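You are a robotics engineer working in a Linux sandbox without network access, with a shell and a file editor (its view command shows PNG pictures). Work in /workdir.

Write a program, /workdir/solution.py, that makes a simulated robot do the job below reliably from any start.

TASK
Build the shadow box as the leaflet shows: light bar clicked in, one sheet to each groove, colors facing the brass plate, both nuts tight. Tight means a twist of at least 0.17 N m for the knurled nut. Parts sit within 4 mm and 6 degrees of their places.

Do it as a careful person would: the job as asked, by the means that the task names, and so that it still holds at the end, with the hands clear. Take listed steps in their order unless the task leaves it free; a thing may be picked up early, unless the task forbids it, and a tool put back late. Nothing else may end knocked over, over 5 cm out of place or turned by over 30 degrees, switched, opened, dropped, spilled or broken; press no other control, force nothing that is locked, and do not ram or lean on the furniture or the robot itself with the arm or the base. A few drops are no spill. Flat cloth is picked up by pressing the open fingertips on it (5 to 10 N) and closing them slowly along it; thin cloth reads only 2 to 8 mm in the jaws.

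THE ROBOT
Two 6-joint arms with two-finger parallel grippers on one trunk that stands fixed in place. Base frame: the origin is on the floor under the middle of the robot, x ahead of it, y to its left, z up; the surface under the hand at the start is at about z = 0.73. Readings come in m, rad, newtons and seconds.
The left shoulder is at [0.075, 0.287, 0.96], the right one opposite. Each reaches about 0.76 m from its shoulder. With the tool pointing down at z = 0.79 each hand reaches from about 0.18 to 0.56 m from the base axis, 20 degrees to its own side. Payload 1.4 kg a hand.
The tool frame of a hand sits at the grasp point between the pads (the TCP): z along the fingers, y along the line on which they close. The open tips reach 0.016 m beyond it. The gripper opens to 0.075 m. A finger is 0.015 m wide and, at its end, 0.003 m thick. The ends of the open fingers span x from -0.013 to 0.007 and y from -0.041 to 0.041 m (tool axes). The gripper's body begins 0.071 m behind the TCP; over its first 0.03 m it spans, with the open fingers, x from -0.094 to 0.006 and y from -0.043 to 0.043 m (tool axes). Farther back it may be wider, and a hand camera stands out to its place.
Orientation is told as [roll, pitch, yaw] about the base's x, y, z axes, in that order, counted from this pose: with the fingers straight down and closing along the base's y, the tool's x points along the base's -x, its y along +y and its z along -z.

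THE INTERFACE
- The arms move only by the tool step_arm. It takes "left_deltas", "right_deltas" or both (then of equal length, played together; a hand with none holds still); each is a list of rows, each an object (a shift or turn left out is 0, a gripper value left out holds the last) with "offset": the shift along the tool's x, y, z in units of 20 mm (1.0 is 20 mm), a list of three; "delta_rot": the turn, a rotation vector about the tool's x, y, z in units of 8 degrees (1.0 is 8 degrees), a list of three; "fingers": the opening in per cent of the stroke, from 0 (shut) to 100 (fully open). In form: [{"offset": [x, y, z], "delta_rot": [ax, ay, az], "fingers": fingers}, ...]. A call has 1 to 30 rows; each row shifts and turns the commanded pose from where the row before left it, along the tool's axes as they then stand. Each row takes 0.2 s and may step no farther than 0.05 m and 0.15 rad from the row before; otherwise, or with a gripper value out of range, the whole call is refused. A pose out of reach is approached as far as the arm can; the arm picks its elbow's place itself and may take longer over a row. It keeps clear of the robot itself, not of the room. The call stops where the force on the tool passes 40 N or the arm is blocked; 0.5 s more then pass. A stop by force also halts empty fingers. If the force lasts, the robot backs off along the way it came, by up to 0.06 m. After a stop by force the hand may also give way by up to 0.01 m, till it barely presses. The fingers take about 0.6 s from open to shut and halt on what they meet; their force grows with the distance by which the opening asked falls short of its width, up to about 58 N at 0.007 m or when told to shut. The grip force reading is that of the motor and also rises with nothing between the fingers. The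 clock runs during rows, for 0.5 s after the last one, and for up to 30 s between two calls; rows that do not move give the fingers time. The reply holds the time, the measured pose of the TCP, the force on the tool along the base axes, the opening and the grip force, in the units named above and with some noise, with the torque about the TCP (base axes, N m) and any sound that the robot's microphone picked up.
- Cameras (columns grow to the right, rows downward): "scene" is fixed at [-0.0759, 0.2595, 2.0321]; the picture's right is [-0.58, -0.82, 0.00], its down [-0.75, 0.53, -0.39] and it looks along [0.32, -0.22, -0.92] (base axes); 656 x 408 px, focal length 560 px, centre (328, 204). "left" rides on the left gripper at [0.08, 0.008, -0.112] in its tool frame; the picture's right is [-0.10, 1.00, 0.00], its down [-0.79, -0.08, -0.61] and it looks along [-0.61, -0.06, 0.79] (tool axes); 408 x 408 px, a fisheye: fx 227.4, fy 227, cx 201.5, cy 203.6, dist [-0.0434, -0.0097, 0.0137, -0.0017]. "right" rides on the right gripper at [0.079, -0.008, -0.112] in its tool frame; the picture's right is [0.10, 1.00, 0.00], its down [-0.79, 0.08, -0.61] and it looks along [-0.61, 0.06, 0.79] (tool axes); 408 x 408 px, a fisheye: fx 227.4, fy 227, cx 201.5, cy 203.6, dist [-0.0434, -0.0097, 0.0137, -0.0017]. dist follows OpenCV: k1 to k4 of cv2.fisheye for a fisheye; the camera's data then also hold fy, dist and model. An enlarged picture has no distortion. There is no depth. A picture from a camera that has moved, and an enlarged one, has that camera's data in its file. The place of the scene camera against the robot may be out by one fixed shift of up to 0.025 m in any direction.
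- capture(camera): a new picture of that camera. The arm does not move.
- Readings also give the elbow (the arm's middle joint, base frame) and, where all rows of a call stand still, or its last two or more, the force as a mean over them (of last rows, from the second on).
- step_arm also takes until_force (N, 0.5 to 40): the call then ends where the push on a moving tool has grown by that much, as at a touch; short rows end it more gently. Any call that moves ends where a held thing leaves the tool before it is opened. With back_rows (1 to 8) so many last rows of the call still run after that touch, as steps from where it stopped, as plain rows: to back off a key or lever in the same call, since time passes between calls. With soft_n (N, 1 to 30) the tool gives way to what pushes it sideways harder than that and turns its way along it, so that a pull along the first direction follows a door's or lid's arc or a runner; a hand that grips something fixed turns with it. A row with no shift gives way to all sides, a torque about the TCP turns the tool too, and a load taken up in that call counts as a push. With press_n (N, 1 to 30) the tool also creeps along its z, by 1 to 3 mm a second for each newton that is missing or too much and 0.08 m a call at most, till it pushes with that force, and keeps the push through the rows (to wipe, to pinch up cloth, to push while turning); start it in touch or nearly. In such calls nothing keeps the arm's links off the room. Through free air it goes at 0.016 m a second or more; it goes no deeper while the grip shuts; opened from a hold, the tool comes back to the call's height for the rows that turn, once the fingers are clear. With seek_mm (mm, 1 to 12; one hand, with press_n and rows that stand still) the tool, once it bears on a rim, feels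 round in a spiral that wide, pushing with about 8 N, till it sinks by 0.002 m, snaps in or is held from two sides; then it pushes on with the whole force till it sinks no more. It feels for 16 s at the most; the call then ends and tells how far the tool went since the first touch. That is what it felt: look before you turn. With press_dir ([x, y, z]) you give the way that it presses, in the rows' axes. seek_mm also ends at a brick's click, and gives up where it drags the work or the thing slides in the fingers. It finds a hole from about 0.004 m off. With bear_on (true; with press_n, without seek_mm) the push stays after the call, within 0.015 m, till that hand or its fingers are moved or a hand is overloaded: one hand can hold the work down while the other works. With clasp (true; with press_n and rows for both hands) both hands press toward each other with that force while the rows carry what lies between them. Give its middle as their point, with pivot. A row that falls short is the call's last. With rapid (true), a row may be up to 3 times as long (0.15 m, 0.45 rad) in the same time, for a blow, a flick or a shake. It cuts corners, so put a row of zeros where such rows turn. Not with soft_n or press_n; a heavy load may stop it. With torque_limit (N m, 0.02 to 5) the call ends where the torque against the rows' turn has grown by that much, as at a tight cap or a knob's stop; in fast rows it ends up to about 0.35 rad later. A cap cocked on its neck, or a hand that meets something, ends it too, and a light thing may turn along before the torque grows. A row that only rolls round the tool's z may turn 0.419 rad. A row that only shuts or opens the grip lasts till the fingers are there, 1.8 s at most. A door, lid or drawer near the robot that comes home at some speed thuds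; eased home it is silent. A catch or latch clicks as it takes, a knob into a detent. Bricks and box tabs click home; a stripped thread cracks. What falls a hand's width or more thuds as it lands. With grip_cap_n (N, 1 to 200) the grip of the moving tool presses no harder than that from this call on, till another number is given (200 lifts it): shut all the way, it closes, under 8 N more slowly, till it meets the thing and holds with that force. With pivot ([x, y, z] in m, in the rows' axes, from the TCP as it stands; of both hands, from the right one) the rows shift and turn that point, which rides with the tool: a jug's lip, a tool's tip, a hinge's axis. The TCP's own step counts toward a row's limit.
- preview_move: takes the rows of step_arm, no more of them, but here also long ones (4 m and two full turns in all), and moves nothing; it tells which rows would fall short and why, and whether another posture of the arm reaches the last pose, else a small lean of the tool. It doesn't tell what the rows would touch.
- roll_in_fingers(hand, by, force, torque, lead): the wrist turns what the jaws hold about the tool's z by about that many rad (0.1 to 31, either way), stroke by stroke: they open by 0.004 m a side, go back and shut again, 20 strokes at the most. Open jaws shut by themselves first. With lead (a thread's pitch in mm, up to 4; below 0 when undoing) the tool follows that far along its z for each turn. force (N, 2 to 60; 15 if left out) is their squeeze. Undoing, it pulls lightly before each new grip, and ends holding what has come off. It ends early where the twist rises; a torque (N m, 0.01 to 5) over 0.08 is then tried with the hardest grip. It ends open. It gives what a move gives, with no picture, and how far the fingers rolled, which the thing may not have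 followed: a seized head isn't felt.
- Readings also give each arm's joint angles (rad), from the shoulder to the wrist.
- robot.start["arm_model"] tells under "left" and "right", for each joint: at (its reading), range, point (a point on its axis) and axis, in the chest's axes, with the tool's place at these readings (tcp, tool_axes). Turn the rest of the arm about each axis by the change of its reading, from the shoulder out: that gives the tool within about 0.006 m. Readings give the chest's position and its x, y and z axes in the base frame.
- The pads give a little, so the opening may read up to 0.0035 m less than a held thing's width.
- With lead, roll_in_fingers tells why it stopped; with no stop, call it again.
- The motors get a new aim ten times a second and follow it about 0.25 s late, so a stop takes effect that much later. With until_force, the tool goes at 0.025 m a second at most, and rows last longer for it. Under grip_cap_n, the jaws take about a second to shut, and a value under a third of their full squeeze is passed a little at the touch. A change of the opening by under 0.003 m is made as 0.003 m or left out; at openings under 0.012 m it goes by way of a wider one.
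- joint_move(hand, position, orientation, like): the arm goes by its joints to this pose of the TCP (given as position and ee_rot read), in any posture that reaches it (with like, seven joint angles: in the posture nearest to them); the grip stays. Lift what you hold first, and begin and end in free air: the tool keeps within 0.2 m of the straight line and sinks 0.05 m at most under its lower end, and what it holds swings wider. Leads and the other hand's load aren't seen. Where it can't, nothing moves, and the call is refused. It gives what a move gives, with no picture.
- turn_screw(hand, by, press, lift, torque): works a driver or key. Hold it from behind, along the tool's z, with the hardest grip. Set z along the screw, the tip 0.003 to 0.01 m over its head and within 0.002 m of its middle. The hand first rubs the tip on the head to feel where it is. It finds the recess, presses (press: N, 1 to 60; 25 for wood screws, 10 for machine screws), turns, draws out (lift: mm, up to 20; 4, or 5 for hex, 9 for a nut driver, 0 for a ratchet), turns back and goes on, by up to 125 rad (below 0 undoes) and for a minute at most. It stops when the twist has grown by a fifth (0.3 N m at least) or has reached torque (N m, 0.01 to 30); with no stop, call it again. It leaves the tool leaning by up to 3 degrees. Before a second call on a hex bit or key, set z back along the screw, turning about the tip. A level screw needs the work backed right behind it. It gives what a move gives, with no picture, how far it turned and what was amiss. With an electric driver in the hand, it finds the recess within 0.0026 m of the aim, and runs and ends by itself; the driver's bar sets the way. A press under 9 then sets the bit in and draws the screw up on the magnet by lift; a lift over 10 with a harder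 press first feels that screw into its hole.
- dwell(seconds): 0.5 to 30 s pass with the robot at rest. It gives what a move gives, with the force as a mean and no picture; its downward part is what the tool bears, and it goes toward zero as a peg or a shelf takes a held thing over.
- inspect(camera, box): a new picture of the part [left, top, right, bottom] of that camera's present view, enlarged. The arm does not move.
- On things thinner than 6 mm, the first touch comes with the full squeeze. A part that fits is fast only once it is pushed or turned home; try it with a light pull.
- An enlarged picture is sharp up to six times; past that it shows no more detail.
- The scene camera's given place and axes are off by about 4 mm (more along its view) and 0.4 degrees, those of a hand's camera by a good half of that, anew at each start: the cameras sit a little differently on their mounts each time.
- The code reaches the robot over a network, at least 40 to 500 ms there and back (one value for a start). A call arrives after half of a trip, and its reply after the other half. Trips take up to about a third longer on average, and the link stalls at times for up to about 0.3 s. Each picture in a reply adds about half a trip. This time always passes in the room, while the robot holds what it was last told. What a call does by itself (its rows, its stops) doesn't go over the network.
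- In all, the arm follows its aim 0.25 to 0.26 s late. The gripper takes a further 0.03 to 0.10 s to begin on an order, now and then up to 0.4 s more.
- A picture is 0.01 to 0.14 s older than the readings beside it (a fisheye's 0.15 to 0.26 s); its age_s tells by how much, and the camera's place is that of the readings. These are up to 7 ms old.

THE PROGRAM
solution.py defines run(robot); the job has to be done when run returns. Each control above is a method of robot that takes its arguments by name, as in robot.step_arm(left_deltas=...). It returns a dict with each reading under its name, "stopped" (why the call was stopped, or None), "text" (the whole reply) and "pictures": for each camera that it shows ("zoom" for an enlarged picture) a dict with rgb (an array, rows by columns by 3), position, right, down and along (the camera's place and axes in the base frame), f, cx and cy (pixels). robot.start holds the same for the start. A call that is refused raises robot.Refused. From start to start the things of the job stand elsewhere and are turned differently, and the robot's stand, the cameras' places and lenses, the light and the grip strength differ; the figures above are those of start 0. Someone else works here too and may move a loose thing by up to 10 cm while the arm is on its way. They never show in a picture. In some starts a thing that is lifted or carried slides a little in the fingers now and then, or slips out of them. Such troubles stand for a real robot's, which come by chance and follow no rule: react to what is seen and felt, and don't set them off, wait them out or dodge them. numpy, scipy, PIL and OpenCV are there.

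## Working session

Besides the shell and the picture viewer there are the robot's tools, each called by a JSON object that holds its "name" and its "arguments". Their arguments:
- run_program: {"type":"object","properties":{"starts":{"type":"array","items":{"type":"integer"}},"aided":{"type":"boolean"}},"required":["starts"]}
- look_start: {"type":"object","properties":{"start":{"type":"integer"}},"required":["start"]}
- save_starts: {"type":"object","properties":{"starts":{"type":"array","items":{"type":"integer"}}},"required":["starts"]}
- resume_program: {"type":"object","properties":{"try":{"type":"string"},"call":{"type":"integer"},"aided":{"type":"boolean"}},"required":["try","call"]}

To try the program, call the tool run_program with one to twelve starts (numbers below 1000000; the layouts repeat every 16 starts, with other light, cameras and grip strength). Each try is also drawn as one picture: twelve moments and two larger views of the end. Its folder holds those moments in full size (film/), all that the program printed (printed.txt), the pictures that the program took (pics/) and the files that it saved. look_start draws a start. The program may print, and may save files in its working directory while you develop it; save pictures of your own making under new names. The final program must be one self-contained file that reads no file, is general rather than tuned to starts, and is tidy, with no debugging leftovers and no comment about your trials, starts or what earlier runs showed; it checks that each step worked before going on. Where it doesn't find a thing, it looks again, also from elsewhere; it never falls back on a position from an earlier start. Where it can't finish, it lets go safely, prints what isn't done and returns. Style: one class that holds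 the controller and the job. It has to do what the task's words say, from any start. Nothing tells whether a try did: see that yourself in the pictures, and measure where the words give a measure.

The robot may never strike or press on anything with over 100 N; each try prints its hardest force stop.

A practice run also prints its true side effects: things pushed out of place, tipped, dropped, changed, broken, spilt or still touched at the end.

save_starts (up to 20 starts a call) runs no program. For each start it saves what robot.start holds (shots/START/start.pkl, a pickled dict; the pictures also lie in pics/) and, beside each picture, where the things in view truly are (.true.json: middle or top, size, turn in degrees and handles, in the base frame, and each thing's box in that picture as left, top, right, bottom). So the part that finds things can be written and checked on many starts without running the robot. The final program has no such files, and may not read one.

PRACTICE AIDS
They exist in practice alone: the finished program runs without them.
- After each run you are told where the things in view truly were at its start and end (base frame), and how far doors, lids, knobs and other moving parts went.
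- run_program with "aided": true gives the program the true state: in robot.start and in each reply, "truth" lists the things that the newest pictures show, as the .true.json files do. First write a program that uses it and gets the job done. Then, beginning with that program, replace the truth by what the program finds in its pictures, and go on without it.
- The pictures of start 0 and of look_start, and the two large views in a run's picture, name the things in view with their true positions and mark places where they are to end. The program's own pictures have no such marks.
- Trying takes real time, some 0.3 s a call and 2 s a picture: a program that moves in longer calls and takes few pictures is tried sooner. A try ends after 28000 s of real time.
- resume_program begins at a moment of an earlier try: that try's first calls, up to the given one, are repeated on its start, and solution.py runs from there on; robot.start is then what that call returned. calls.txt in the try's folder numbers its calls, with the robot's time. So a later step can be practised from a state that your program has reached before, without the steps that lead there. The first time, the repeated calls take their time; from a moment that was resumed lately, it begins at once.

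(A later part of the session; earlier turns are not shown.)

```bash
cd /workdir && cat src/j_steps.py src/k_main.py
```

```text
    # ------------------------------------------------------------ the leaflet's steps

    def fit_bar(self):
        def plans(_):
            return [(tilt / 50 + abs(x) / 500, pinch((x, 0, 9), yaw, tilt * DEG),
                     spot(0, 35 * MM, 22 * MM, way)) for x, yaw, tilt, way
                    in product((-20, 0, 20), (0, np.pi), (0, 10, 20), (0, np.pi))]

        name = "light bar"
        self.begin(name)
        if self.parts[name].parent == "wood tray":
            self.fetch_tray("right", 0)
        lying = [spin(-X * np.pi / 2) @ pinch((x, -9, -2.8), yaw, tilt * DEG)
                 for tilt in (0, 10) for x in both(35) for yaw in (0, np.pi)]
        hand, place = self.take(name, "right", plans, 22 * MM, 0.04, lying)
        self.bring(hand, name, place, 4.5 * MM, fan(45, 30) * HANDS[hand])
        self.enter(hand, name, place, 4.5 * MM)
        for force in (8, 14, 20, 26, 32):
            self.press(hand, name, place, force)
            if "heard: snap" in self.reply["text"]:
                self.let_go(hand, name, place, 14 * MM, spread(0.3, 0.3, 1))
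                return self.stand_back(OTHER[hand])
        self.let_go(hand, name, lifted(place, 2 * MM), 14 * MM, spread(0.5, 0.5, 1))
        raise Setback("the light bar has not clicked")

    def take_to(self, hand, name, plans, gap, height, makeshift):
        """Gets a part into one given hand; the other may have to stand it on the box first."""
        first, place = self.take(name, hand, plans, gap, height, makeshift)
        if first == hand:
            return place
        self.set_down(first, name, place, gap)
        return self.take(name, hand, plans, gap, height)[1]

    def fit_side(self, hand):
        def plans(taker):
            slot = spot(-78.25 * MM * side, 0, 8 * MM, np.pi / 2 * (1 - side))
            halts = [spot(x * MM * side, y * MM, 26 * MM, side * np.pi / 2)
                     for x, y in ((0, 0), (0, -30), (15, -40))]
            return [(abs(tilt) / 40 + k / 10,
                     pinch((0, 21 * HANDS[taker], 110), 90 * DEG * HANDS[taker], tilt * DEG), place)
                    for tilt in (-10, 0, 10, 20, 30)
                    for k, place in enumerate([slot] if taker == hand else halts)]

        name, side = hand + " side", HANDS[hand]
        place = self.take_to(hand, name, plans, 26 * MM, 0.05, edge_pinches(50, 107, np.pi / 2))
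        self.bring(hand, name, place, 18 * MM, fan(60, 60) * side)
        self.enter(hand, name, place, 18 * MM, -50 * MM * side * Y, [4])
        for force in (4, 10, 20):
            if self.press(hand, name, place, force) < 1.5 * MM:
                break
        self.sight_load(name)
        self.confirm(name, place, 10 * MM, 8 * MM)
        self.leave(hand, name, place, 21 * MM, spread(0.3, 0.3, 0.3, 0.1, 0.12, 0.2))

    def sort_trays(self):
        for hand, nearest in (("left", 0.345), ("right", 0)):
            self.begin(TRAYS[hand], hand)
            self.fetch_tray(hand, nearest)
            self.sort_sheets(hand)

    def fit_sheet(self, name):
        def plans(taker):
            yaw = np.pi / 2 * (1 - HANDS[taker])
            return [(abs(x) / 500 + tilt / 200, pinch((x, 0, 100), yaw, tilt * DEG), place)
                    for x in (-30, -15, 0, 15, 30) for tilt in range(0, 41, 5)]

        place = spot(0, (3 - list(SHEETS).index(name)) * 14 * MM, 26 * MM)
        hand, _ = self.take(name, "left", plans, 20 * MM, 0.122, edge_pinches(76.4, 100))
        self.bring(hand, name, place, 114 * MM, np.r_[fan(35, 30), fan(130, 15)] * HANDS[hand])
        self.enter(hand, name, place, 114 * MM, stages=[98, 75, 1])
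        self.sight_load(name)
        self.confirm(name, place, 10 * MM, 8 * MM)
        self.leave(hand, name, place, 7 * MM, spread(2, 0.5, 0.5, 0.3, 0.3, 0.3))

    def fit_lid(self):
        """A lid that is on the rods already is not lifted again, as it would jam on them."""
        def plans(_):
            standing = np.pi * round(heading(self.parts[name].pose) / np.pi)
            return [(abs(yaw % 180 - 90) / -300 + tilt / 30,
                     pinch((0, 0, 21), yaw * DEG, tilt * DEG), spot(z=140 * MM, yaw=way))
                    for yaw in range(0, 360, 15) for tilt in (0, 10)
                    for way in ([standing] if threaded else (0, np.pi))]

        name, threaded = "lid", self.parts["lid"].parent == "plinth"
        hand, place = self.take(name, "right", plans, 36 * MM, 0 if threaded else 0.05)
        if threaded:
            self.post_cameras(hand, name, place, fan(60, 60) * HANDS[hand])
        else:
            self.bring(hand, name, place, 27 * MM, fan(60, 60) * HANDS[hand])
            self.enter(hand, name, place, 27 * MM, stages=[12])
        self.stir(hand, name, place)
        self.leave(hand, name, place, 34 * MM, spread(0.5, 0.5, 0.3, 0.2, 0.2, 0.3))

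    def start_nut(self, hand):
        """Slips a nut over a rod, down to where the thread begins."""
        def plans(taker):
            here = heading(self.where(name))
            skew = here - heading(self.where("plinth"))
            targets = [(-99, 0)] if taker == hand else [(-35, -35), (0, -42)]
            lasts = (-45, -30, -60) if taker == hand else (60, 45, 75, 90)
            return [(0.1 * k + tilt / 20,
                     pinch((0, 0, 3 + tilt / 10), first * DEG - here, tilt * DEG),
                     spot(x * MM * side, y * MM, LID_TOP, (last * side - first) * DEG + skew))
                    for first in range(-90, 91, 15) for tilt in (0, 25)
                    for k, last in enumerate(lasts) for x, y in targets]

        name, side = NUTS[hand], HANDS[hand]
        rolled = [spot(z=7.5 * MM, yaw=a * DEG) @ spin(X * np.pi / 2) @ pinch(0 * Z, yaw * DEG)
                  for a in range(0, 360, 15) for yaw in range(0, 360, 90)]
        place = self.take_to(hand, name, plans, 35 * MM, 0.04, rolled)
        self.bring(hand, name, place, 15 * MM)
        self.enter(hand, name, place, 15 * MM)
        if self.press(hand, name, place, 0) < 2.5 * MM:
            self.parts[name].pose = self.parts[name].pose @ spot(z=14 * MM) @ spin(X * np.pi)
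            self.toppled.add(name)
            raise Setback(f"the {name} passes the thread, so it is upside down")
        self.relax(hand)
        self.put(name, lifted(place, 6 * MM), spread(0.3, 0.3, 0.6), "plinth")
        self.grip(hand, 38 * MM)

    def round_nut(self, name, yaw):
        return frame(self.where(name)[:3, 3]) @ pinch((0, 0, 4), yaw)

    def facing(self, hand):
        """The hand's turn about the upright, counted so that it does not jump within its range."""
        middle = -HANDS[hand] * 45 * DEG
        return middle + wrap(heading(self.where(hand) @ frame(rotation=DOWN)) - middle)

    def sweep(self, hand, name):
        """The hand's turns, clockwise, for the longest stroke that it can make on a nut."""
        yaws = np.arange(105, -106, -7.5) * DEG - HANDS[hand] * 45 * DEG
        fine = [self.reaches(hand, self.round_nut(name, yaw), 0.06) for yaw in yaws]
        return max(np.split(yaws, np.flatnonzero(np.diff(fine)) + 1)[not fine[0]::2], key=len)

    def wind_back(self, hand, name, yaw):
        """Turns the open hand round a nut for a new stroke; returns its height over the lid."""
        now = self.facing(hand)
        turns = np.linspace(now, yaw, int(abs(yaw - now) / 0.135) + 2)[1:]
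        self.glide(hand, *[self.round_nut(name, a) for a in turns], pace=0.05)
        self.sight_nut(hand, name)
        self.glide(hand, self.round_nut(name, yaw))
        return self.parts[name].pose[2, 3] - LID_TOP

    def sight_nut(self, hand, name):
        """Measures a nut on its rod, if it can be against the box."""
        self.loosen("plinth", spread(1.5, 1.5, yaw=1))
        self.loosen(name, spread(z=0.25))
        picture = self.photo(hand, carry(self.where(name), 5 * NUT.corners))
        if not any(self.see(picture, name, *others, strays=[("plinth", spread(6, 6, yaw=3))])
                   for others in (self.woodwork("plinth"), [])):
            raise Setback(f"the {name} is not seen on its rod", "plinth")

    def twist(self, hand, name):
        """Turns a nut on in small steps, and tells if it takes the twist that is asked for."""
        proofs = 0
        for yaw in self.facing(hand) - np.arange(1, 26) * 3 * DEG:
            pose = self.round_nut(name, yaw)
            if proofs == 3 or not self.reaches(hand, pose, 0.02):
                break
            self.glide(hand, pose, pace=0.05, free=False, push=-BEARING * Z)
            proofs += self.reply[hand + "_torque"][2] > TIGHT + WRIST_FRICTION
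        return proofs >= 2

    def stroke(self, hand, name, yaws, seating):
        """Turns a nut on; returns the angle and whether it is tight.

        While the nut seats, the hand bears down on it, which keeps the box from turning along.
        """
        self.grip(hand, 0)
        start, tight = self.facing(hand), False
        if self.holds(hand, name):
            try:
                self.play(hand, [self.arms[hand].wish] * 3, free=False, push=-BEARING * Z * seating)
                self.glide(hand, *[self.round_nut(name, yaw) for yaw in yaws], pace=0.05,
                           free=False, push=self.arms[hand].push, torque_limit=1.5 * TIGHT)
            except Setback:
                tight = seating and self.holds(hand, name) and self.twist(hand, name)
        angle = start - self.facing(hand)
        self.relax(hand)
        self.grip(hand, 38 * MM)
        self.parts[name].pose = lifted(self.parts[name].pose, -angle / (2 * np.pi) * PITCH)
        return angle, tight

    def screw(self, hand, slack=-np.inf):
        """Turns a nut till it is tight or stands a given slack over the lid; returns the angle."""
        name, total = NUTS[hand], 0
        self.begin(name, hand)
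        yaws = self.sweep(hand, name)
        if np.linalg.norm((self.where(hand) - self.round_nut(name, 0))[:3, 3]) > 8 * MM:
            self.grip(hand, 38 * MM)
            self.travel(hand, lifted(self.round_nut(name, yaws[0]), 0.025))
            self.sight_nut(hand, name)
        for _ in range(int(70 / (yaws[0] - yaws[-1]))):
            height = self.wind_back(hand, name, yaws[0])
            done = height < slack
            if not done:
                angle, done = self.stroke(hand, name, yaws, height < 3 * MM)
                total += angle
            if done:
                self.rise(hand, 0.03)
                return total
        raise Setback(f"the {name} does not come tight")

    def tighten_nuts(self):
        """Goes from nut to nut, as one may ease the other, till one is found tight as it stands."""
        for count, hand in enumerate([*HANDS] * 4):
            if self.screw(hand) < 65 * DEG and count >= 2:
                return
        raise Setback("the nuts do not stay tight")

    # ------------------------------------------------------------ the whole job

    def steps(self):
        return [("find the parts", self.survey),
                ("turn the plinth", self.face_plinth),
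                ("click in the light bar", self.fit_bar),
                ("set in the right side", partial(self.fit_side, "right")),
                ("set in the left side", partial(self.fit_side, "left")),
                ("tell the sheets apart", self.sort_trays),
                *[(f"slide in the {name}", partial(self.fit_sheet, name)) for name in SHEETS],
                ("put on the lid", self.fit_lid),
                ("start the right nut", partial(self.start_nut, "right")),
                ("run down the right nut", partial(self.screw, "right", 2 * MM)),
                ("start the left nut", partial(self.start_nut, "left")),
                ("tighten the nuts", self.tighten_nuts),
                ("put the trays back", self.return_trays)]

    def recover(self, lost):
        """Draws the hands clear after a setback, and notes what has to be looked for again."""
        for hand in HANDS:
            self.relax(hand)
            for name in self.load(hand):
                if not self.holds(hand, name):
                    self.attach(name, None, spread())
                    lost += (name,)
            with suppress(Setback):
                self.come_clear(hand)
        for name in lost:
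            parent = self.parts[name].parent
            if parent in BASES:
                self.missing.add(parent)
            if parent is None or (parent in BASES and "plinth" not in lost
                                  and name in (*LOOSE, *self.strayed)):
                self.missing.add(name)
            if name not in BASES:
                self.strayed.add(name)

    def attempt(self, step):
        """Tries a step a few times, and tells if it has worked."""
        lost = None
        for _ in range(5):
            try:
                if lost is not None:
                    self.recover(lost)
                step()
                return True
            except Setback as setback:
                print(f"Setback: {setback}.")
                lost = setback.lost
        return False

    def give_up(self, hand):
        """Sets a load down where it was taken from, and moves the hand out of the way."""
        arm = self.arms[hand]
        for name in self.load(hand):
            with suppress(Setback):
                self.travel(hand, lifted(arm.origin, 0.04))
                self.glide(hand, arm.origin, pace=4 * MM, free=False)
            self.attach(name, None, spread())
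        self.grip(hand, arm.gap + 0.012)
        self.stand_back(hand)

    def run(self):
        steps = self.steps()
        while steps and self.attempt(steps[0][1]):
            steps.pop(0)
        if steps:
            for hand in HANDS:
                self.give_up(hand)
            print("Not done: " + ", ".join(title for title, _ in steps) + ".")
        else:
            print("The shadow box is built.")


def run(robot):
    ShadowBoxJob(robot).run()
```

```bash
cd /workdir && ls . dev tmp | head -200 && cat dev/build.sh && cat dev/e27.py && cat tmp/x.sh tmp/s.sh tmp/seg.sh tmp/rp.py
```

```text
.:
__pycache__
dev
pics
runs
shots
solution.py
src
start0
tmp

dev:
b_shapes_dims.py
build.sh
dbg.py
devjob.py
e1.py
e10.py
e11.py
e12.py
e13.py
e14.py
e15.py
e16.py
e17.py
e18.py
e19.py
e2.py
e20.py
e21.py
e22.py
e23.py
e24.py
e25.py
e26.py
e27.py
e3.py
e4.py
e5.py
e6.py
e7.py
e8.py
e9.py
fit0.py
kin.py
lib0.py
off.py

tmp:
ck.py
d1.txt
d2.txt
dbr.py
dry.py
e1.py
e2.py
e3.py
e4.py
e5.py
e6.py
ed.py
f1.py
f2.py
f3.py
fall.py
feas.py
feas2.py
feas3.py
final.py
fing.py
fing2.py
h.py
ht.py
k.py
l.sh
lf.py
lg.py
m.png
m1.png
mont.py
mv.py
o1.txt
o2.txt
oc.py
rb.py
rec.py
res1.pkl
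rp.py
s.sh
s1.py
s2.py
s3.py
scenes0.png
scenes1.png
sd.py
seg.sh
sl.py
src_039
src_041
src_055
src_057
src_v1
src_v2
steps.py
sv.py
sv2.py
t1.py
t2.py
t3.py
t4.py
t5.py
t6.py
t7.py
tab.py
v.py
w.py
x.py
x.sh
#!/bin/bash
# usage: dev/build.sh 'python line or file' [run_startN call] -> solution.py
cd /workdir; cat src/[a-y]_*.py | sed 's/evidence=-np.inf)/evidence=-np.inf, count=0, surprise=0.0)/; s/^\( *\)\(fit.evidence = .*\)/\1\2; fit.count, fit.surprise, fit.marks = len(misses), np.linalg.norm(white), marks/' | cat - dev/dbg.py dev/devjob.py > solution.py
if [ -f "$1" ]; then cat "$1" >> solution.py; else echo "$1" >> solution.py; fi
if [ -n "$2" ]; then python3 -c "
import base64,zlib,glob
f=glob.glob('runs/$2/ck_$3.pkl')[0]
print('CK=%r'%base64.b64encode(zlib.compress(open(f,'rb').read())).decode())" >> solution.py; fi
python3 -m py_compile solution.py && echo built
STOP = 13; PEEK = True
def body(j):
    r = np.random.default_rng(int(abs(j.robot.start['left_position'][0] * 1e5 + j.robot.start['right_position'][1] * 1e6)))
    for n in r.choice(list(SHEETS), 3, replace=False): DROPS[str(n)] = [int(r.integers(3, 9))]
    say('@@ drops', DROPS); j.run()
#!/bin/bash
# x.sh "python line" RUN_startN CALL
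cd /workdir; (cat dev/e26.py; echo "$1") > tmp/x.py; dev/build.sh tmp/x.py $2 $3
#!/bin/bash
# s.sh RUN [pattern]: summary of a batch
for d in $(ls -dv /workdir/runs/$1_start*); do echo "--${d##*start}: $(grep '^==' $d/log.txt | grep -v recovery | tail -1 | cut -c4-) $(tail -1 $d/log.txt | cut -c1-12)"; grep -E "${2:-^!!|FAIL|NONE|step_arm: [^h]|thud|\?\?}" $d/log.txt | sed 's/  */ /g; s/; the commanded pose is now the measured one//; s/\[ /[/g' | cut -c1-${W:-130} | uniq | head -${N:-8}; done
#!/bin/bash
# seg.sh RUN_START from-regex to-regex filter-regex [width]
sed -n "/$2/,/$3/p" /workdir/runs/${1/_/_start}/log.txt | grep -E "$4" | sed 's/  */ /g; s/\[ /[/g; s/ \]/]/g; s/; the commanded pose is now the measured one//; s/ 0.00\/0//g; s/\b0\.\([0-9]\)/.\1/g' | cut -c1-${5:-150}
import sys;sys.path.insert(0,'/workdir/tmp')
from dry import *
from rec import *
_j=None
def restore(l,cls=ShadowBoxJob):
    global _j
    if _j is None: _j=make(0)
    j=_j;j.__class__=cls;s=l['state']
    for h,a in j.arms.items():
        a.mount=s['mount'][h];a.joints=None
    j.note(l['r'])
    for h,a in j.arms.items(): a.errors=s['errors'][h].copy()
    forms={n:p.form for n,p in j.parts.items()}
    for n,(i,p,par) in s['parts'].items(): j.parts[n]=SimpleNamespace(index=i,pose=p.copy(),parent=par,form=forms[n])
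    j.covariance=s['cov'].astype(float);j.missing=set(s['missing']);j.strayed=set();j.furniture=list(s['furniture'].values()) if isinstance(s['furniture'],dict) else s['furniture']
    return j,j.develop(l['cam'],pic(l))
```

```bash
cd /workdir && cat dev/dbg.py dev/devjob.py dev/e26.py && cat tmp/w.py tmp/ed.py tmp/t4.py tmp/t5.py tmp/t6.py tmp/rec.py; ls runs | tail -20; df -h . | tail -1
```

```text
np.set_printoptions(precision=2, suppress=True, linewidth=200)
def overlay(job, picture, fit=None, names=None, sc=2):
    im = cv2.resize(picture['rgb'][..., ::-1], None, fx=sc, fy=sc, interpolation=cv2.INTER_CUBIC)
    if fit is not None and hasattr(fit, 'marks'): m = fit.marks; hits = m.hits
    else:
        m = job.marks_on(picture, names); job.lay(picture, m); hits = np.ones(len(m.own))
    for p, h in zip(m.pixels, hits):
        cv2.circle(im, (int(p[0]*sc*16-8), int(p[1]*sc*16-8)), 7*sc, (0, 255, 0) if h > .4 else (0, 0, 255), -1, cv2.LINE_AA, 4)
    return im
def sheet(ims, name, n=4):
    ims = list(ims); ims += [ims[0]*0]*(-len(ims) % n)
    cv2.imwrite(name, np.vstack([np.hstack(ims[i:i+n]) for i in range(0, len(ims), n)]))
def show(pose): 
    t = twist_of(pose); return '%s %s' % (np.round(t[:3]/MM, 1), np.round(t[3:]/DEG, 2))
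def true_poses(truth):
    T = {}
    for t in truth:
        n = {'shadow box plinth': 'plinth', 'paper-cut tray': 'paper tray', 'woodwork tray': 'wood tray', 'grooved side': 'side', 'knurled nut': 'nut', 'shadow box lid': 'lid'}.get(t['name'], t['name'].replace(' paper-cut', ''))
        if 'foot_top_z' in t: T.setdefault(n, []).append(spot(*t['centre'][:2], t['foot_top_z'][0], t['yaw']*DEG) @ (BAR.rests[1] if n == 'light bar' and t.get('tilt', 0) > 45 else np.eye(4)))
    return T
def form_of(n):
    return PAPER_TRAY if n == 'paper tray' else WOOD_TRAY if n == 'wood tray' else dict(plinth=PLINTH, side=SIDE, nut=NUT, lid=LID, bar=BAR).get(n.split()[-1], SHEET)
def seed_truth(job, truth):
    T = true_poses(truth)
    for n in ['plinth', 'paper tray', 'wood tray', 'lid', 'light bar']: job.put(n, T[n][0], spread(1, 1, .2, yaw=.5), form=form_of(n))
    for n, p in zip(('left side', 'right side'), sorted(T['side'], key=lambda p: p[0, 3])): job.put(n, inverse(job.where('paper tray')) @ p, spread(1, 1, .2, .2, .5, .5), 'paper tray', SIDE)
    for n, p in zip(('right nut', 'left nut'), T['nut']): job.put(n, p, spread(1, 1, .2), form=NUT)
    for h in HANDS:
        for n in RACKED[h]: job.put(n, inverse(job.where(TRAYS[h])) @ T[n][0], spread(1, 2, .3, 2, .1, .5), TRAYS[h], SHEET)
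    job.middle = np.mean([job.where(t)[:3, 3] for t in TRAYS.values()], axis=0); x, y, _ = job.middle
    job.furniture += [box + (x, y, 0) for box in LEAFLET]; job.missing = set()
    for n in LOOSE: job.attach(n, 'wood tray', spread(1, 1, .2, yaw=.5))

import pickle, time, traceback, base64, zlib, re
LOG = open('log.txt', 'w'); REC = open('rec.pkl', 'wb')
def say(*a): print(*a, file=LOG, flush=True)
class Counted:
    fuse = None
    def __init__(self, robot, n=0): self.r = robot; self.n = n; self.start = robot.start; self.Refused = robot.Refused; self.t = 0; self.truth = []; self.known = {}; self.watch(robot.start)
    def watch(self, r):
        if not r.get('truth'): return
        self.truth = r['truth']; T = {}
        for t in r['truth']: T.setdefault(t['name'], []).append(np.r_[np.array(t['centre']) / MM, t.get('yaw', 0), t.get('tilt', 0)])
        for n, ps in T.items():
            old = self.known.setdefault(n, [])
            for p in ps:
                if not any(np.linalg.norm((p - q)[:3]) < 6 and abs(p - q)[4] < 4 for q in old[-40:] if len(ps) > 1 or 'nut' in n or 'side' in n or q is old[-1]):
                    if old: say('   truth#%d %s %s' % (self.n, n, np.round(p).astype(int)))
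                    old.append(p)
    def __getattr__(self, name):
        f = getattr(self.r, name)
        def call(**k):
            self.n += 1
            key = self.fuse and self.fuse[0] + '_deltas'
            if name == 'step_arm' and key in k and 'offset' in k[key][0]:
                rows = k[key]
                if self.fuse[1] < len(rows):
                    i, w = self.fuse[1:]; self.fuse = None; rows = rows[:i + 3][:28]; rows[min(i, len(rows) - 1)]['fingers'] = w
                    r = f(**{key: rows + [{}, {}]}); self.n += 1; r = f(**{key: [{'fingers': 0}]}); self.t = r['t']; say('   #%d DROPPED' % self.n)
                    return dict(r, text='out of reach')
                self.fuse[1] -= len(rows)
            r = f(**k); self.t = r.get('t', self.t)
            extra = [l for l in r['text'].split('\n') if l.strip() and not re.match(r'(t:|left_|right_|chest|left joints|right joints|picture|camera|head pan|stops so far)', l)]
            if name not in ('inspect', 'capture') and extra: say('   #%d %s: %s' % (self.n, name, ' | '.join(extra)[:600]))
            self.watch(r)
            return r
        return call
class Dev(ShadowBoxJob):
    missing = set(); done = 0; aims = None; tag = 'start'; shots = 0
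    def __init__(self, robot, ck=None):
        if ck is None: super().__init__(Counted(robot)); return
        d = pickle.loads(zlib.decompress(base64.b64decode(ck)))
        self.robot = Counted(robot, d.pop('calls')); self.__dict__.update(d); self.shots = 0
        for n, p in self.parts.items(): p.form = form_of(n)
        if isinstance(self.furniture, dict): self.furniture = FURNITURE + [box + (*self.middle[:2], 0) for box in LEAFLET]
        for a in self.arms.values(): a.push = getattr(a, 'push', 0 * Z); a.anchor = getattr(a, 'anchor', a.read[:3, 3])
        self.note(robot.start) if 'left_position' in robot.start else None
    def check(self, tag):
        d = {k: v for k, v in self.__dict__.items() if k not in ('robot', 'parts', 'reply', 'lenses')}
        d['parts'] = {n: SimpleNamespace(**{**vars(p), 'form': None}) for n, p in self.parts.items()}
        d['lenses'] = {n: dict(l, rgb=np.zeros(l['rgb'].shape[:2], bool)) for n, l in self.lenses.items()}
        d['calls'] = self.robot.n
        pickle.dump(d, open('ck_%d.pkl' % self.robot.n, 'wb')); say('== %s: checkpoint %d t=%.0f cpu=%.0f' % (tag, self.robot.n, self.robot.t, time.process_time()))
    def steps(self):
        def wrapped(title, step):
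            def f():
                self.tag = title.split(' the ')[-1]; self.aims = None
                try: step()
                except Setback as e: say('!! %s: %s @%s' % (self.tag, e, '>'.join(l.name for l in traceback.extract_tb(e.__traceback__)[1:]))); self.peek(); raise
                self.done += 1; self.peek(False); self.check(title)
            return f
        return [(t, wrapped(t, s)) for t, s in super().steps()][self.done:STOP]
    def take_over(self, hand, name, *a):
        super().take_over(hand, name, *a)
        if DROPS.get(name): k = DROPS[name].pop(0); self.robot.fuse = k and [hand, k, (self.arms[hand].gap + .006) / .075 * 100]
    def peek(self, tell=True):
        if PEEK:
            self.robot.capture(camera='scene'); T = true_poses(self.robot.truth); out = []
            for n in self.things().keys() - HANDS.keys():
                ps = T.get(n) or T.get(n.split()[-1])
                if ps:
                    d = min((p - self.where(n) for p in ps), key=lambda d: np.linalg.norm(d[:3, 3]))[:3, 3] / MM
                    if np.linalg.norm(d) > 14: out.append('%s %s' % (n, np.round(d)))
            if out and tell: say('   ?? model off:', *out)
    def recover(self, lost):
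        self.check('before recovery %s' % (lost,)); self.aims = None
        try: super().recover(lost)
        except Setback as e: say('!! recovery: %s' % e); raise
    def develop(self, hand, picture):
        self.shots += 1
        pickle.dump(dict(number=self.shots - 1, cam=hand, pic=dict(picture, rgb=cv2.imencode('.png', picture['rgb'])[1]), tag=self.tag, r={k: v for k, v in self.reply.items() if k not in ('pictures', 'text', 'truth')}, truth=self.robot.truth, call=self.robot.n, state=self.snapshot()), REC); REC.flush()
        return dict(super().develop(hand, picture), number=self.shots - 1)
    def match(self, picture, names):
        f = super().match(picture, names); f.number = picture['number']; f.names = names; self.tried.append(f)
        pickle.dump(dict(fit=picture['number'], names=names, q=f.quality, px=f.marks.pixels if f.count else None, hits=f.marks.hits if f.count else None), REC)
        return f
    tried = []
    def pick_out(self, hand, name, *a):
        Dev.tried = []; Dev.bests = []; r = super().pick_out(hand, name, *a); p = r.start[1][name] @ nudge(r.change[self.parts[name].index:][:6]) if r else np.eye(4)
        say(' pick[%d] %s %s %s' % (r.number if r else -1, hand, name, 'at %s %.0f' % (np.round(p[:3, 3] / MM), heading(p) / DEG) if r and r.likeness > LIKELY else 'NONE'), *['%.2f' % f.likeness for f in self.bests], 'ev %.0f' % r.evidence if r else ''); return r
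    bests = []
    def either_way(self, *a): f = super().either_way(*a); self.bests.append(f); return f
    def find_front(self, hand, name):
        super().find_front(hand, name); say(' front[%d] %s %s' % (self.shots - 1, name, heading(self.where(name)) // DEG), *['%.0f/%.2f' % (f.evidence, f.likeness) for f in self.tried[-2:]])
    def see(self, picture, *names, **k):
        h = picture['hand']; before = {n: inverse(self.where(h)) @ self.where(n) for n in names[:2]}; Dev.tried = []
        r = super().see(picture, *names, **k); f = max(self.tried, key=lambda f: f.quality)
        say(' see[%d] %s q%s n%d s%.1f%s' % (picture['number'], h, '/'.join('%.2f' % f.quality for f in self.tried), f.count, f.surprise, '' if r else ' FAIL'),
            '; '.join('%s %s' % (n, show(inverse(before[n]) @ inverse(self.where(h)) @ self.where(n))) for n in before), ' '.join('%.2f/%d' % (f.marks.hits[f.marks.part == k].sum() / max(1, (f.marks.part == k).sum()), (f.marks.part == k).sum()) for k in range(len(names))) if f.count and len(names) > 1 else '')
        if self.aims and r: say('      rel', show(inverse(self.where('plinth') @ self.aims[1]) @ self.where(self.aims[0])))
        return r
    def bring(self, hand, name, place, *a): self.aims = name, place; super().bring(hand, name, place, *a)
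    def off_place(self, name, place): say('   off', name, show(inverse(self.where('plinth') @ place) @ self.where(name))); return super().off_place(name, place)
    def sort_sheets(self, hand):
        super().sort_sheets(hand); say(' sorted', [(n, round(self.parts[n].pose[1, 3] / MM)) for n in RACKED[hand]])
    def stroke(self, hand, name, yaws, *a):
        r = super().stroke(hand, name, yaws, *a); say(' stroke', name, round((yaws[0] - yaws[-1]) / DEG), 'turned %.0f' % (r[0] / DEG), r[1], 'h %.1f' % (self.parts[name].pose[2, 3] / MM - 152), [(t['centre'][2], t['yaw']) for t in self.robot.truth if 'nut' in t['name'] or 'lid' in t['name']]); return r
    def watch(self, hand, *a):
        r = super().watch(hand, *a); say(' watch', hand, r, round(heading(self.where(hand) @ frame(rotation=DOWN)) / DEG)); return r
    def grip(self, hand, gap, **k):
        g = super().grip(hand, gap, **k); say(' grip %s %.1f -> %.1f (%.0f N)' % (hand, gap / MM, g / MM, self.reply[hand + '_grip_force'])); return g
    def play(self, hand, path, *a, **k):
        try: super().play(hand, path, *a, **k)
        finally:
            arm = self.arms[hand]
            say(' move#%d %s rows %d at %s lag %s F %s Tz %.2f gap %.1f' % (self.robot.n, hand, len(path), np.round(self.where(hand)[:3, 3] / MM).astype(int), np.round(self.err(hand, self.true_tool(hand, arm.wish)[0]), 1), arm.force, self.reply[hand + '_torque'][2], arm.gap / MM))
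    def snapshot(self):
        return dict(mount={h: a.mount for h, a in self.arms.items()}, cov=self.covariance.astype(np.float32), errors={h: a.errors.copy() for h, a in self.arms.items()},
            parts={n: (p.index, p.pose.copy(), p.parent) for n, p in self.parts.items()}, furniture=self.furniture, missing=set(self.missing))
    def err(self, hand, pose):
        a = self.where(hand); return np.r_[(a[:3, 3] - pose[:3, 3]) / MM, twist_of(a @ inverse(pose))[3:] / DEG]
def P(p, yaw=0, tilt=0, lean=0): return frame(p, pointing(yaw * DEG, tilt * DEG, lean * DEG))
CK = None; STOP = None; DROPS = {}; PEEK = True
def body(j): j.run()
def run(robot):
    j = Dev(robot, CK)
    try: body(j)
    except Exception: tb = traceback.format_exc().split('\n'); say('!! ERROR', ' '.join([l.split()[-1] for l in tb if 'File' in l] + tb[-2:])); print(tb[-2]); j.check('fail')
    REC.flush(); say('end t=%.0f' % j.robot.t)
def body(j):
    steps = j.steps()
    for title, f in steps[:COUNT]:
        ok = j.attempt(f); say('@@', title, ok); print(title, ok)
        if not ok: break
    j.park_both(); j.robot.capture(camera='scene')
import sys,cv2,numpy as np;sys.path.insert(0,'/workdir/tmp')
from rec import *
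# w.py ncols scale run:sel,sel ... [raw] : pictures with the best fit's marks
n=int(sys.argv[1]);S=int(408*float(sys.argv[2]));ims=[]
for a in sys.argv[3:]:
  if a=='raw': continue
  run,ws=a.split('=');L=records(run.replace('_','_start'));sel=[]
  for w in ws.split(','):
    if w[0].isdigit() or w[0]=='-':
        a=w.split(':');sel+=[i%len(L) for i in range(int(a[0]),int(a[-1])+1)]
    else: sel+=[i for i,l in enumerate(L) if l['tag']==w]
  for i in sel:
    im=pic(L[i])['rgb'][...,::-1];k=S/max(im.shape[:2])
    im=cv2.resize((255*(im/255.)**.8).astype(np.uint8),None,fx=k,fy=k,interpolation=cv2.INTER_CUBIC)
    for f in sorted(L[i].get('fits',[]),key=lambda f:f['q'])[-1:] if 'raw' not in sys.argv else []:
        if f['px'] is not None:
            for p,h in zip(f['px'],f['hits']): cv2.circle(im,(int(p[0]*k*16-8),int(p[1]*k*16-8)),12,(0,255,0) if h>.4 else (0,0,255),-1,cv2.LINE_AA,4)
    im=np.pad(im,((0,S-im.shape[0]),(0,S-im.shape[1]),(0,0)));cv2.putText(im,f"{run[4:]}:{i} {L[i]['cam'][0]} {L[i]['tag']}",(4,16),0,.5,(255,0,255),1);ims.append(im)
ims+=[ims[0]*0]*(-len(ims)%n)
cv2.imwrite('/workdir/tmp/m.png',np.vstack([np.hstack(ims[i:i+n]) for i in range(0,len(ims),n)]))
import os;os.chdir('/workdir')
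def sub(f,a,b,c=1):
    s=open(f).read(); assert a in s,(f,a); open(f,'w').write(s.replace(a,b,c))
def cut(f,a,b,new):
    s=open(f).read();i=s.index(a);k=s.index(b,i) if b else len(s);open(f,'w').write(s[:i]+new+s[k:])
import sys;sys.path.insert(0,'/workdir/tmp')
from rp import *
L=records('057_start61');name='squirrel'
j,p=restore(L[2]);j.strayed={name};form=SHEET
middle=np.r_[.284,.237,.735]
for rest in form.rests:
    j,p=restore(L[2]);j.strayed={name}
    for g in list(islice(j.likely_poses(p,form,rest,middle,.16),3)):
        j,q=restore(L[6]);j.strayed={name};j.missing.discard(name)
        j.suppose('left',name,g);f=j.match(q,[name]);j.adopt(f);w=j.where(name)
        print(np.round(carry(g,SHEET.corners.mean(0))/MM),round(heading(g)/DEG),'->',np.round(carry(w,SHEET.corners.mean(0))/MM),round(heading(w)/DEG),round(np.arccos(w[2,2])/DEG),'%.2f %.2f %.0f'%(f.quality,f.likeness,f.evidence))
ims=[]
j,p=restore(L[2]);j.strayed={name};g=next(j.likely_poses(p,form,form.rests[0],middle,.16))
j,q=restore(L[6]);j.strayed={name};j.missing.discard(name);j.suppose('left',name,g)
ims.append(overlay(j,q,names=[name]));f=j.match(q,[name]);ims.append(overlay(j,q,f))
sheet(ims,'/workdir/tmp/m.png',2)
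import sys;sys.path.insert(0,'/workdir/tmp')
from rp import *
L=records('057_start61');name='squirrel';form=SHEET
middle=np.r_[.284,.237,.735]
j,p=restore(L[2]);j.strayed={name};g=next(j.likely_poses(p,form,form.rests[0],middle,.16))
j,q=restore(L[6]);j.strayed={name};j.missing.discard(name);j.suppose('left',name,g)
m=j.marks_on(q,[name]);j.lay(q,m);s,sl=edge_profiles(q,m,40)
print(len(s),q['grain']);
mid=s.shape[1]//2
print(np.round(s[:,mid-12:mid+13].max(1),1)[::3]);print((s[:,mid-12:mid+13].argmax(1)-12)[::3]);print(np.round(m.own[::3]/MM).astype(int).tolist())
values, vectors = np.linalg.eigh(j.covariance);root = vectors * np.sqrt(values.clip(0));modes=m.slopes@root
_, sizes, ways = np.linalg.svd(modes, full_matrices=False);print(sizes[:8]/np.sqrt(len(modes)))
cv2.imwrite('/workdir/tmp/m.png',cv2.resize((s*255).astype(np.uint8),None,fx=4,fy=3,interpolation=cv2.INTER_NEAREST))
import sys;sys.path.insert(0,'/workdir/tmp')
from rec import *
for s in sys.argv[1:]:
    L=records(s.replace('_','_start'))
    print(s,[(i,l['tag']) for i,l in enumerate(L) if not l.get('fits') and l['tag'] in ('moon','fir','squirrel','cat','rabbit','back board','front pane')])
import pickle,glob,cv2
def records(run):
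    L=[];f=open(glob.glob(f'/workdir/runs/{run}/rec.pkl')[0],'rb')
    while True:
        try:r=pickle.load(f)
        except Exception: return L
        if 'fit' in r: L[r['fit']].setdefault('fits',[]).append(r)
        else: L.append(r)
def pic(l): return dict(l['pic'],rgb=cv2.imdecode(l['pic']['rgb'],1))
053_start52
053_start53
053_start54
053_start55
053_start56
053_start58
053_start59
053_start61
053_start62
054_start61
055_start63
056_start61
057_start61
058_start61
059_start64
059_start65
059_start66
059_start67
059_start68
059_start69
/dev/vda        252G  8.3G   73G  11% /
```

```bash
cd /workdir && tmp/seg.sh 059_64 'turn the plinth' 'before recovery' 'see|pick|watch|!!|rel|grip|==' 170 | head -40
```

```text
== turn the plinth: checkpoint 97 t=148 cpu=15
 grip right 22.0 -> 21.8 (0 N)
 see[44] right q0.77 n211 s2.2 light bar [-8.4 2.9 1.8] [-.08 .06 .26] 
 see[45] right q0.79 n279 s1.8 light bar [-1.6 .4 .2] [.06 -.06 -.27] 
 grip right .0 -> 7.8 (58 N)
 grip left 75.0 -> 74.5 (0 N)
 watch left False 41
 see[46] right q0.74/.60/.74/.72 n341 s0.8 light bar [.4 .1 .3] [.06 -.24 .18]; plinth [-1.1 -.9 .2] [-.04 .1 .07] .74/229 .85/112
 rel [-1. 2.5 40.] [.54 -.29 .01]
 see[47] right q0.75 n350 s0.8 light bar [.2 -.1 .2] [-.11 -.17 0.]; plinth [-.4 .2 .1] [.1 .01 -.18] .76/221 .80/129
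 rel [1.3 -0. 11.6] [-.17 -.26 -.11]
 see[48] right q0.75/.75/.74/.75 n338 s1.0 light bar [.1 -0. 0.] [-.06 -.07 -0.]; plinth [.9 1.2 .3] [-.04 .11 -.08] .75/221 .89/117
 rel [-.2 .5 12.6] [.06 -.1 -.17]
 see[49] right q0.75/.75/.75/.75 n327 s0.7 light bar [.1 -0. -0.] [-.03 -.29 0.]; plinth [-.1 -.2 .2] [-.02 .03 .04] .75/220 .88/107
 rel [.9 .9 12.4] [.1 -.2 .01]
 see[50] right q0.73/.73/.74/.73 n332 s0.5 light bar [.1 0. .1] [-0. -.13 -0.]; plinth [-.5 .2 -.2] [.05 -0. -.1] .75/218 .88/114
 rel [.6 1.2 14.] [.06 -.15 -.07]
 see[51] right q0.76 n336 s0.9 light bar [.1 -0. 0.] [-.04 -.23 -0.]; plinth [-.3 -.7 .1] [-0. .03 .14] .76/218 .86/118
 rel [1.2 .9 11.4] [-.03 -.39 -.16]
 see[52] right q0.74/.74/.75/.74 n371 s1.4 light bar [.1 0. 0.] [-.04 -.13 -0.]; plinth [.2 .2 .5] [.13 -.11 .06] .76/220 .91/151
 rel [-.2 1.6 11.1] [-.02 -.17 -.06]
 see[53] right q0.75 n366 s1.4 light bar [.2 0. .1] [-.01 -.23 0.]; plinth [.6 .4 .3] [.13 -.13 -.11] .76/218 .81/148
 rel [-.6 1.7 13.5] [.26 .18 .15]
 see[54] right q0.74/.74/.74/.74 n349 s0.6 light bar [.1 0. .1] [.03 -.12 -0.]; plinth [-.2 .2 -.1] [-.04 .05 .08] .74/218 .91/131
 rel [.5 .3 12.5] [.07 -.29 .08]
!! light bar: the light bar does not go in @fit_bar>enter
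 ?? model off: left nut [17. 9. 0.] cat [63. 5. 0.] front pane [-34. 9. 0.] lid [14. 7. -0.] rabbit [-123. 6. 0.] right nut [13. 9. 0.] back board [64. 5. 0.] squirrel [-
== before recovery (): checkpoint 171 t=298 cpu=25
```

```bash
cd /workdir && python3 tmp/w.py 4 0.9 059_64=44:47 && grep -E "pick|see" runs/059_start64/log.txt | head -24 | cut -c1-170
```

```text
 see[0] left q0.94 n86 s0.9 left [0. 0. 0.] [-0.  0. -0.] 
 see[1] right q0.92 n89 s1.7 right [0. 0. 0.] [ 0. -0. -0.] 
 pick[4] right plinth at [302. -61. 730.] -171 0.11 0.85 ev 157
 see[8] right q0.83 n381 s1.0 plinth [-0.1 -0.  -0.1] [-0.02 -0.01 -0.01] 
 see[12] right q0.83 n354 s0.3 plinth [ 0.  -0.   0.1] [-0.   -0.02 -0.01] 
 see[16] left q0.82 n395 s0.9 plinth [ 0.1 -0.1  0. ] [ 0.01 -0.09 -0.03] 
 see[20] left q0.82 n326 s0.5 plinth [ 0.1  0.  -0. ] [-0.05 -0.02  0.01] 
 pick[23] left paper tray at [314. 236. 730.] -91 0.15 0.84 ev 231
 pick[26] right wood tray at [ 293. -335.  730.] -93 0.17 0.85 ev 186
 pick[29] right lid at [ 209. -331.  735.] 87 0.23 0.80 ev 82
 pick[31] right light bar at [ 315. -337.  735.] 87 0.89 ev 118
 pick[34] right right nut at [ 322. -237.  735.] 120 0.06 0.78 0.19 ev 36
 pick[39] right left nut at [ 310. -438.  735.] 64 0.05 0.17 0.85 ev 33
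 see[41] right q0.87 n219 s1.0 plinth [ 1.5 -1.5  1. ] [-0.02  0.05 -0.17] 
 see[42] right q0.88 n302 s1.1 plinth [-0.  -0.7  0.3] [-0.04  0.08  0.09] 
 see[43] right q0.88 n217 s1.8 plinth [2.6 5.2 1.5] [-0.06  0.18 -0.34] 
 see[44] right q0.77 n211 s2.2 light bar [-8.4  2.9  1.8] [-0.08  0.06  0.26] 
 see[45] right q0.79 n279 s1.8 light bar [-1.6  0.4  0.2] [ 0.06 -0.06 -0.27] 
 see[46] right q0.74/0.60/0.74/0.72 n341 s0.8 light bar [0.4 0.1 0.3] [ 0.06 -0.24  0.18]; plinth [-1.1 -0.9  0.2] [-0.04  0.1   0.07] 0.74/229 0.85/112
 see[47] right q0.75 n350 s0.8 light bar [ 0.2 -0.1  0.2] [-0.11 -0.17  0.  ]; plinth [-0.4  0.2  0.1] [ 0.1   0.01 -0.18] 0.76/221 0.80/129
 see[48] right q0.75/0.75/0.74/0.75 n338 s1.0 light bar [ 0.1 -0.   0. ] [-0.06 -0.07 -0.  ]; plinth [0.9 1.2 0.3] [-0.04  0.11 -0.08] 0.75/221 0.89/117
 see[49] right q0.75/0.75/0.75/0.75 n327 s0.7 light bar [ 0.1 -0.  -0. ] [-0.03 -0.29  0.  ]; plinth [-0.1 -0.2  0.2] [-0.02  0.03  0.04] 0.75/220 0.88/107
 see[50] right q0.73/0.73/0.74/0.73 n332 s0.5 light bar [0.1 0.  0.1] [-0.   -0.13 -0.  ]; plinth [-0.5  0.2 -0.2] [ 0.05 -0.   -0.1 ] 0.75/218 0.88/114
 see[51] right q0.76 n336 s0.9 light bar [ 0.1 -0.   0. ] [-0.04 -0.23 -0.  ]; plinth [-0.3 -0.7  0.1] [-0.    0.03  0.14] 0.76/218 0.86/118
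```

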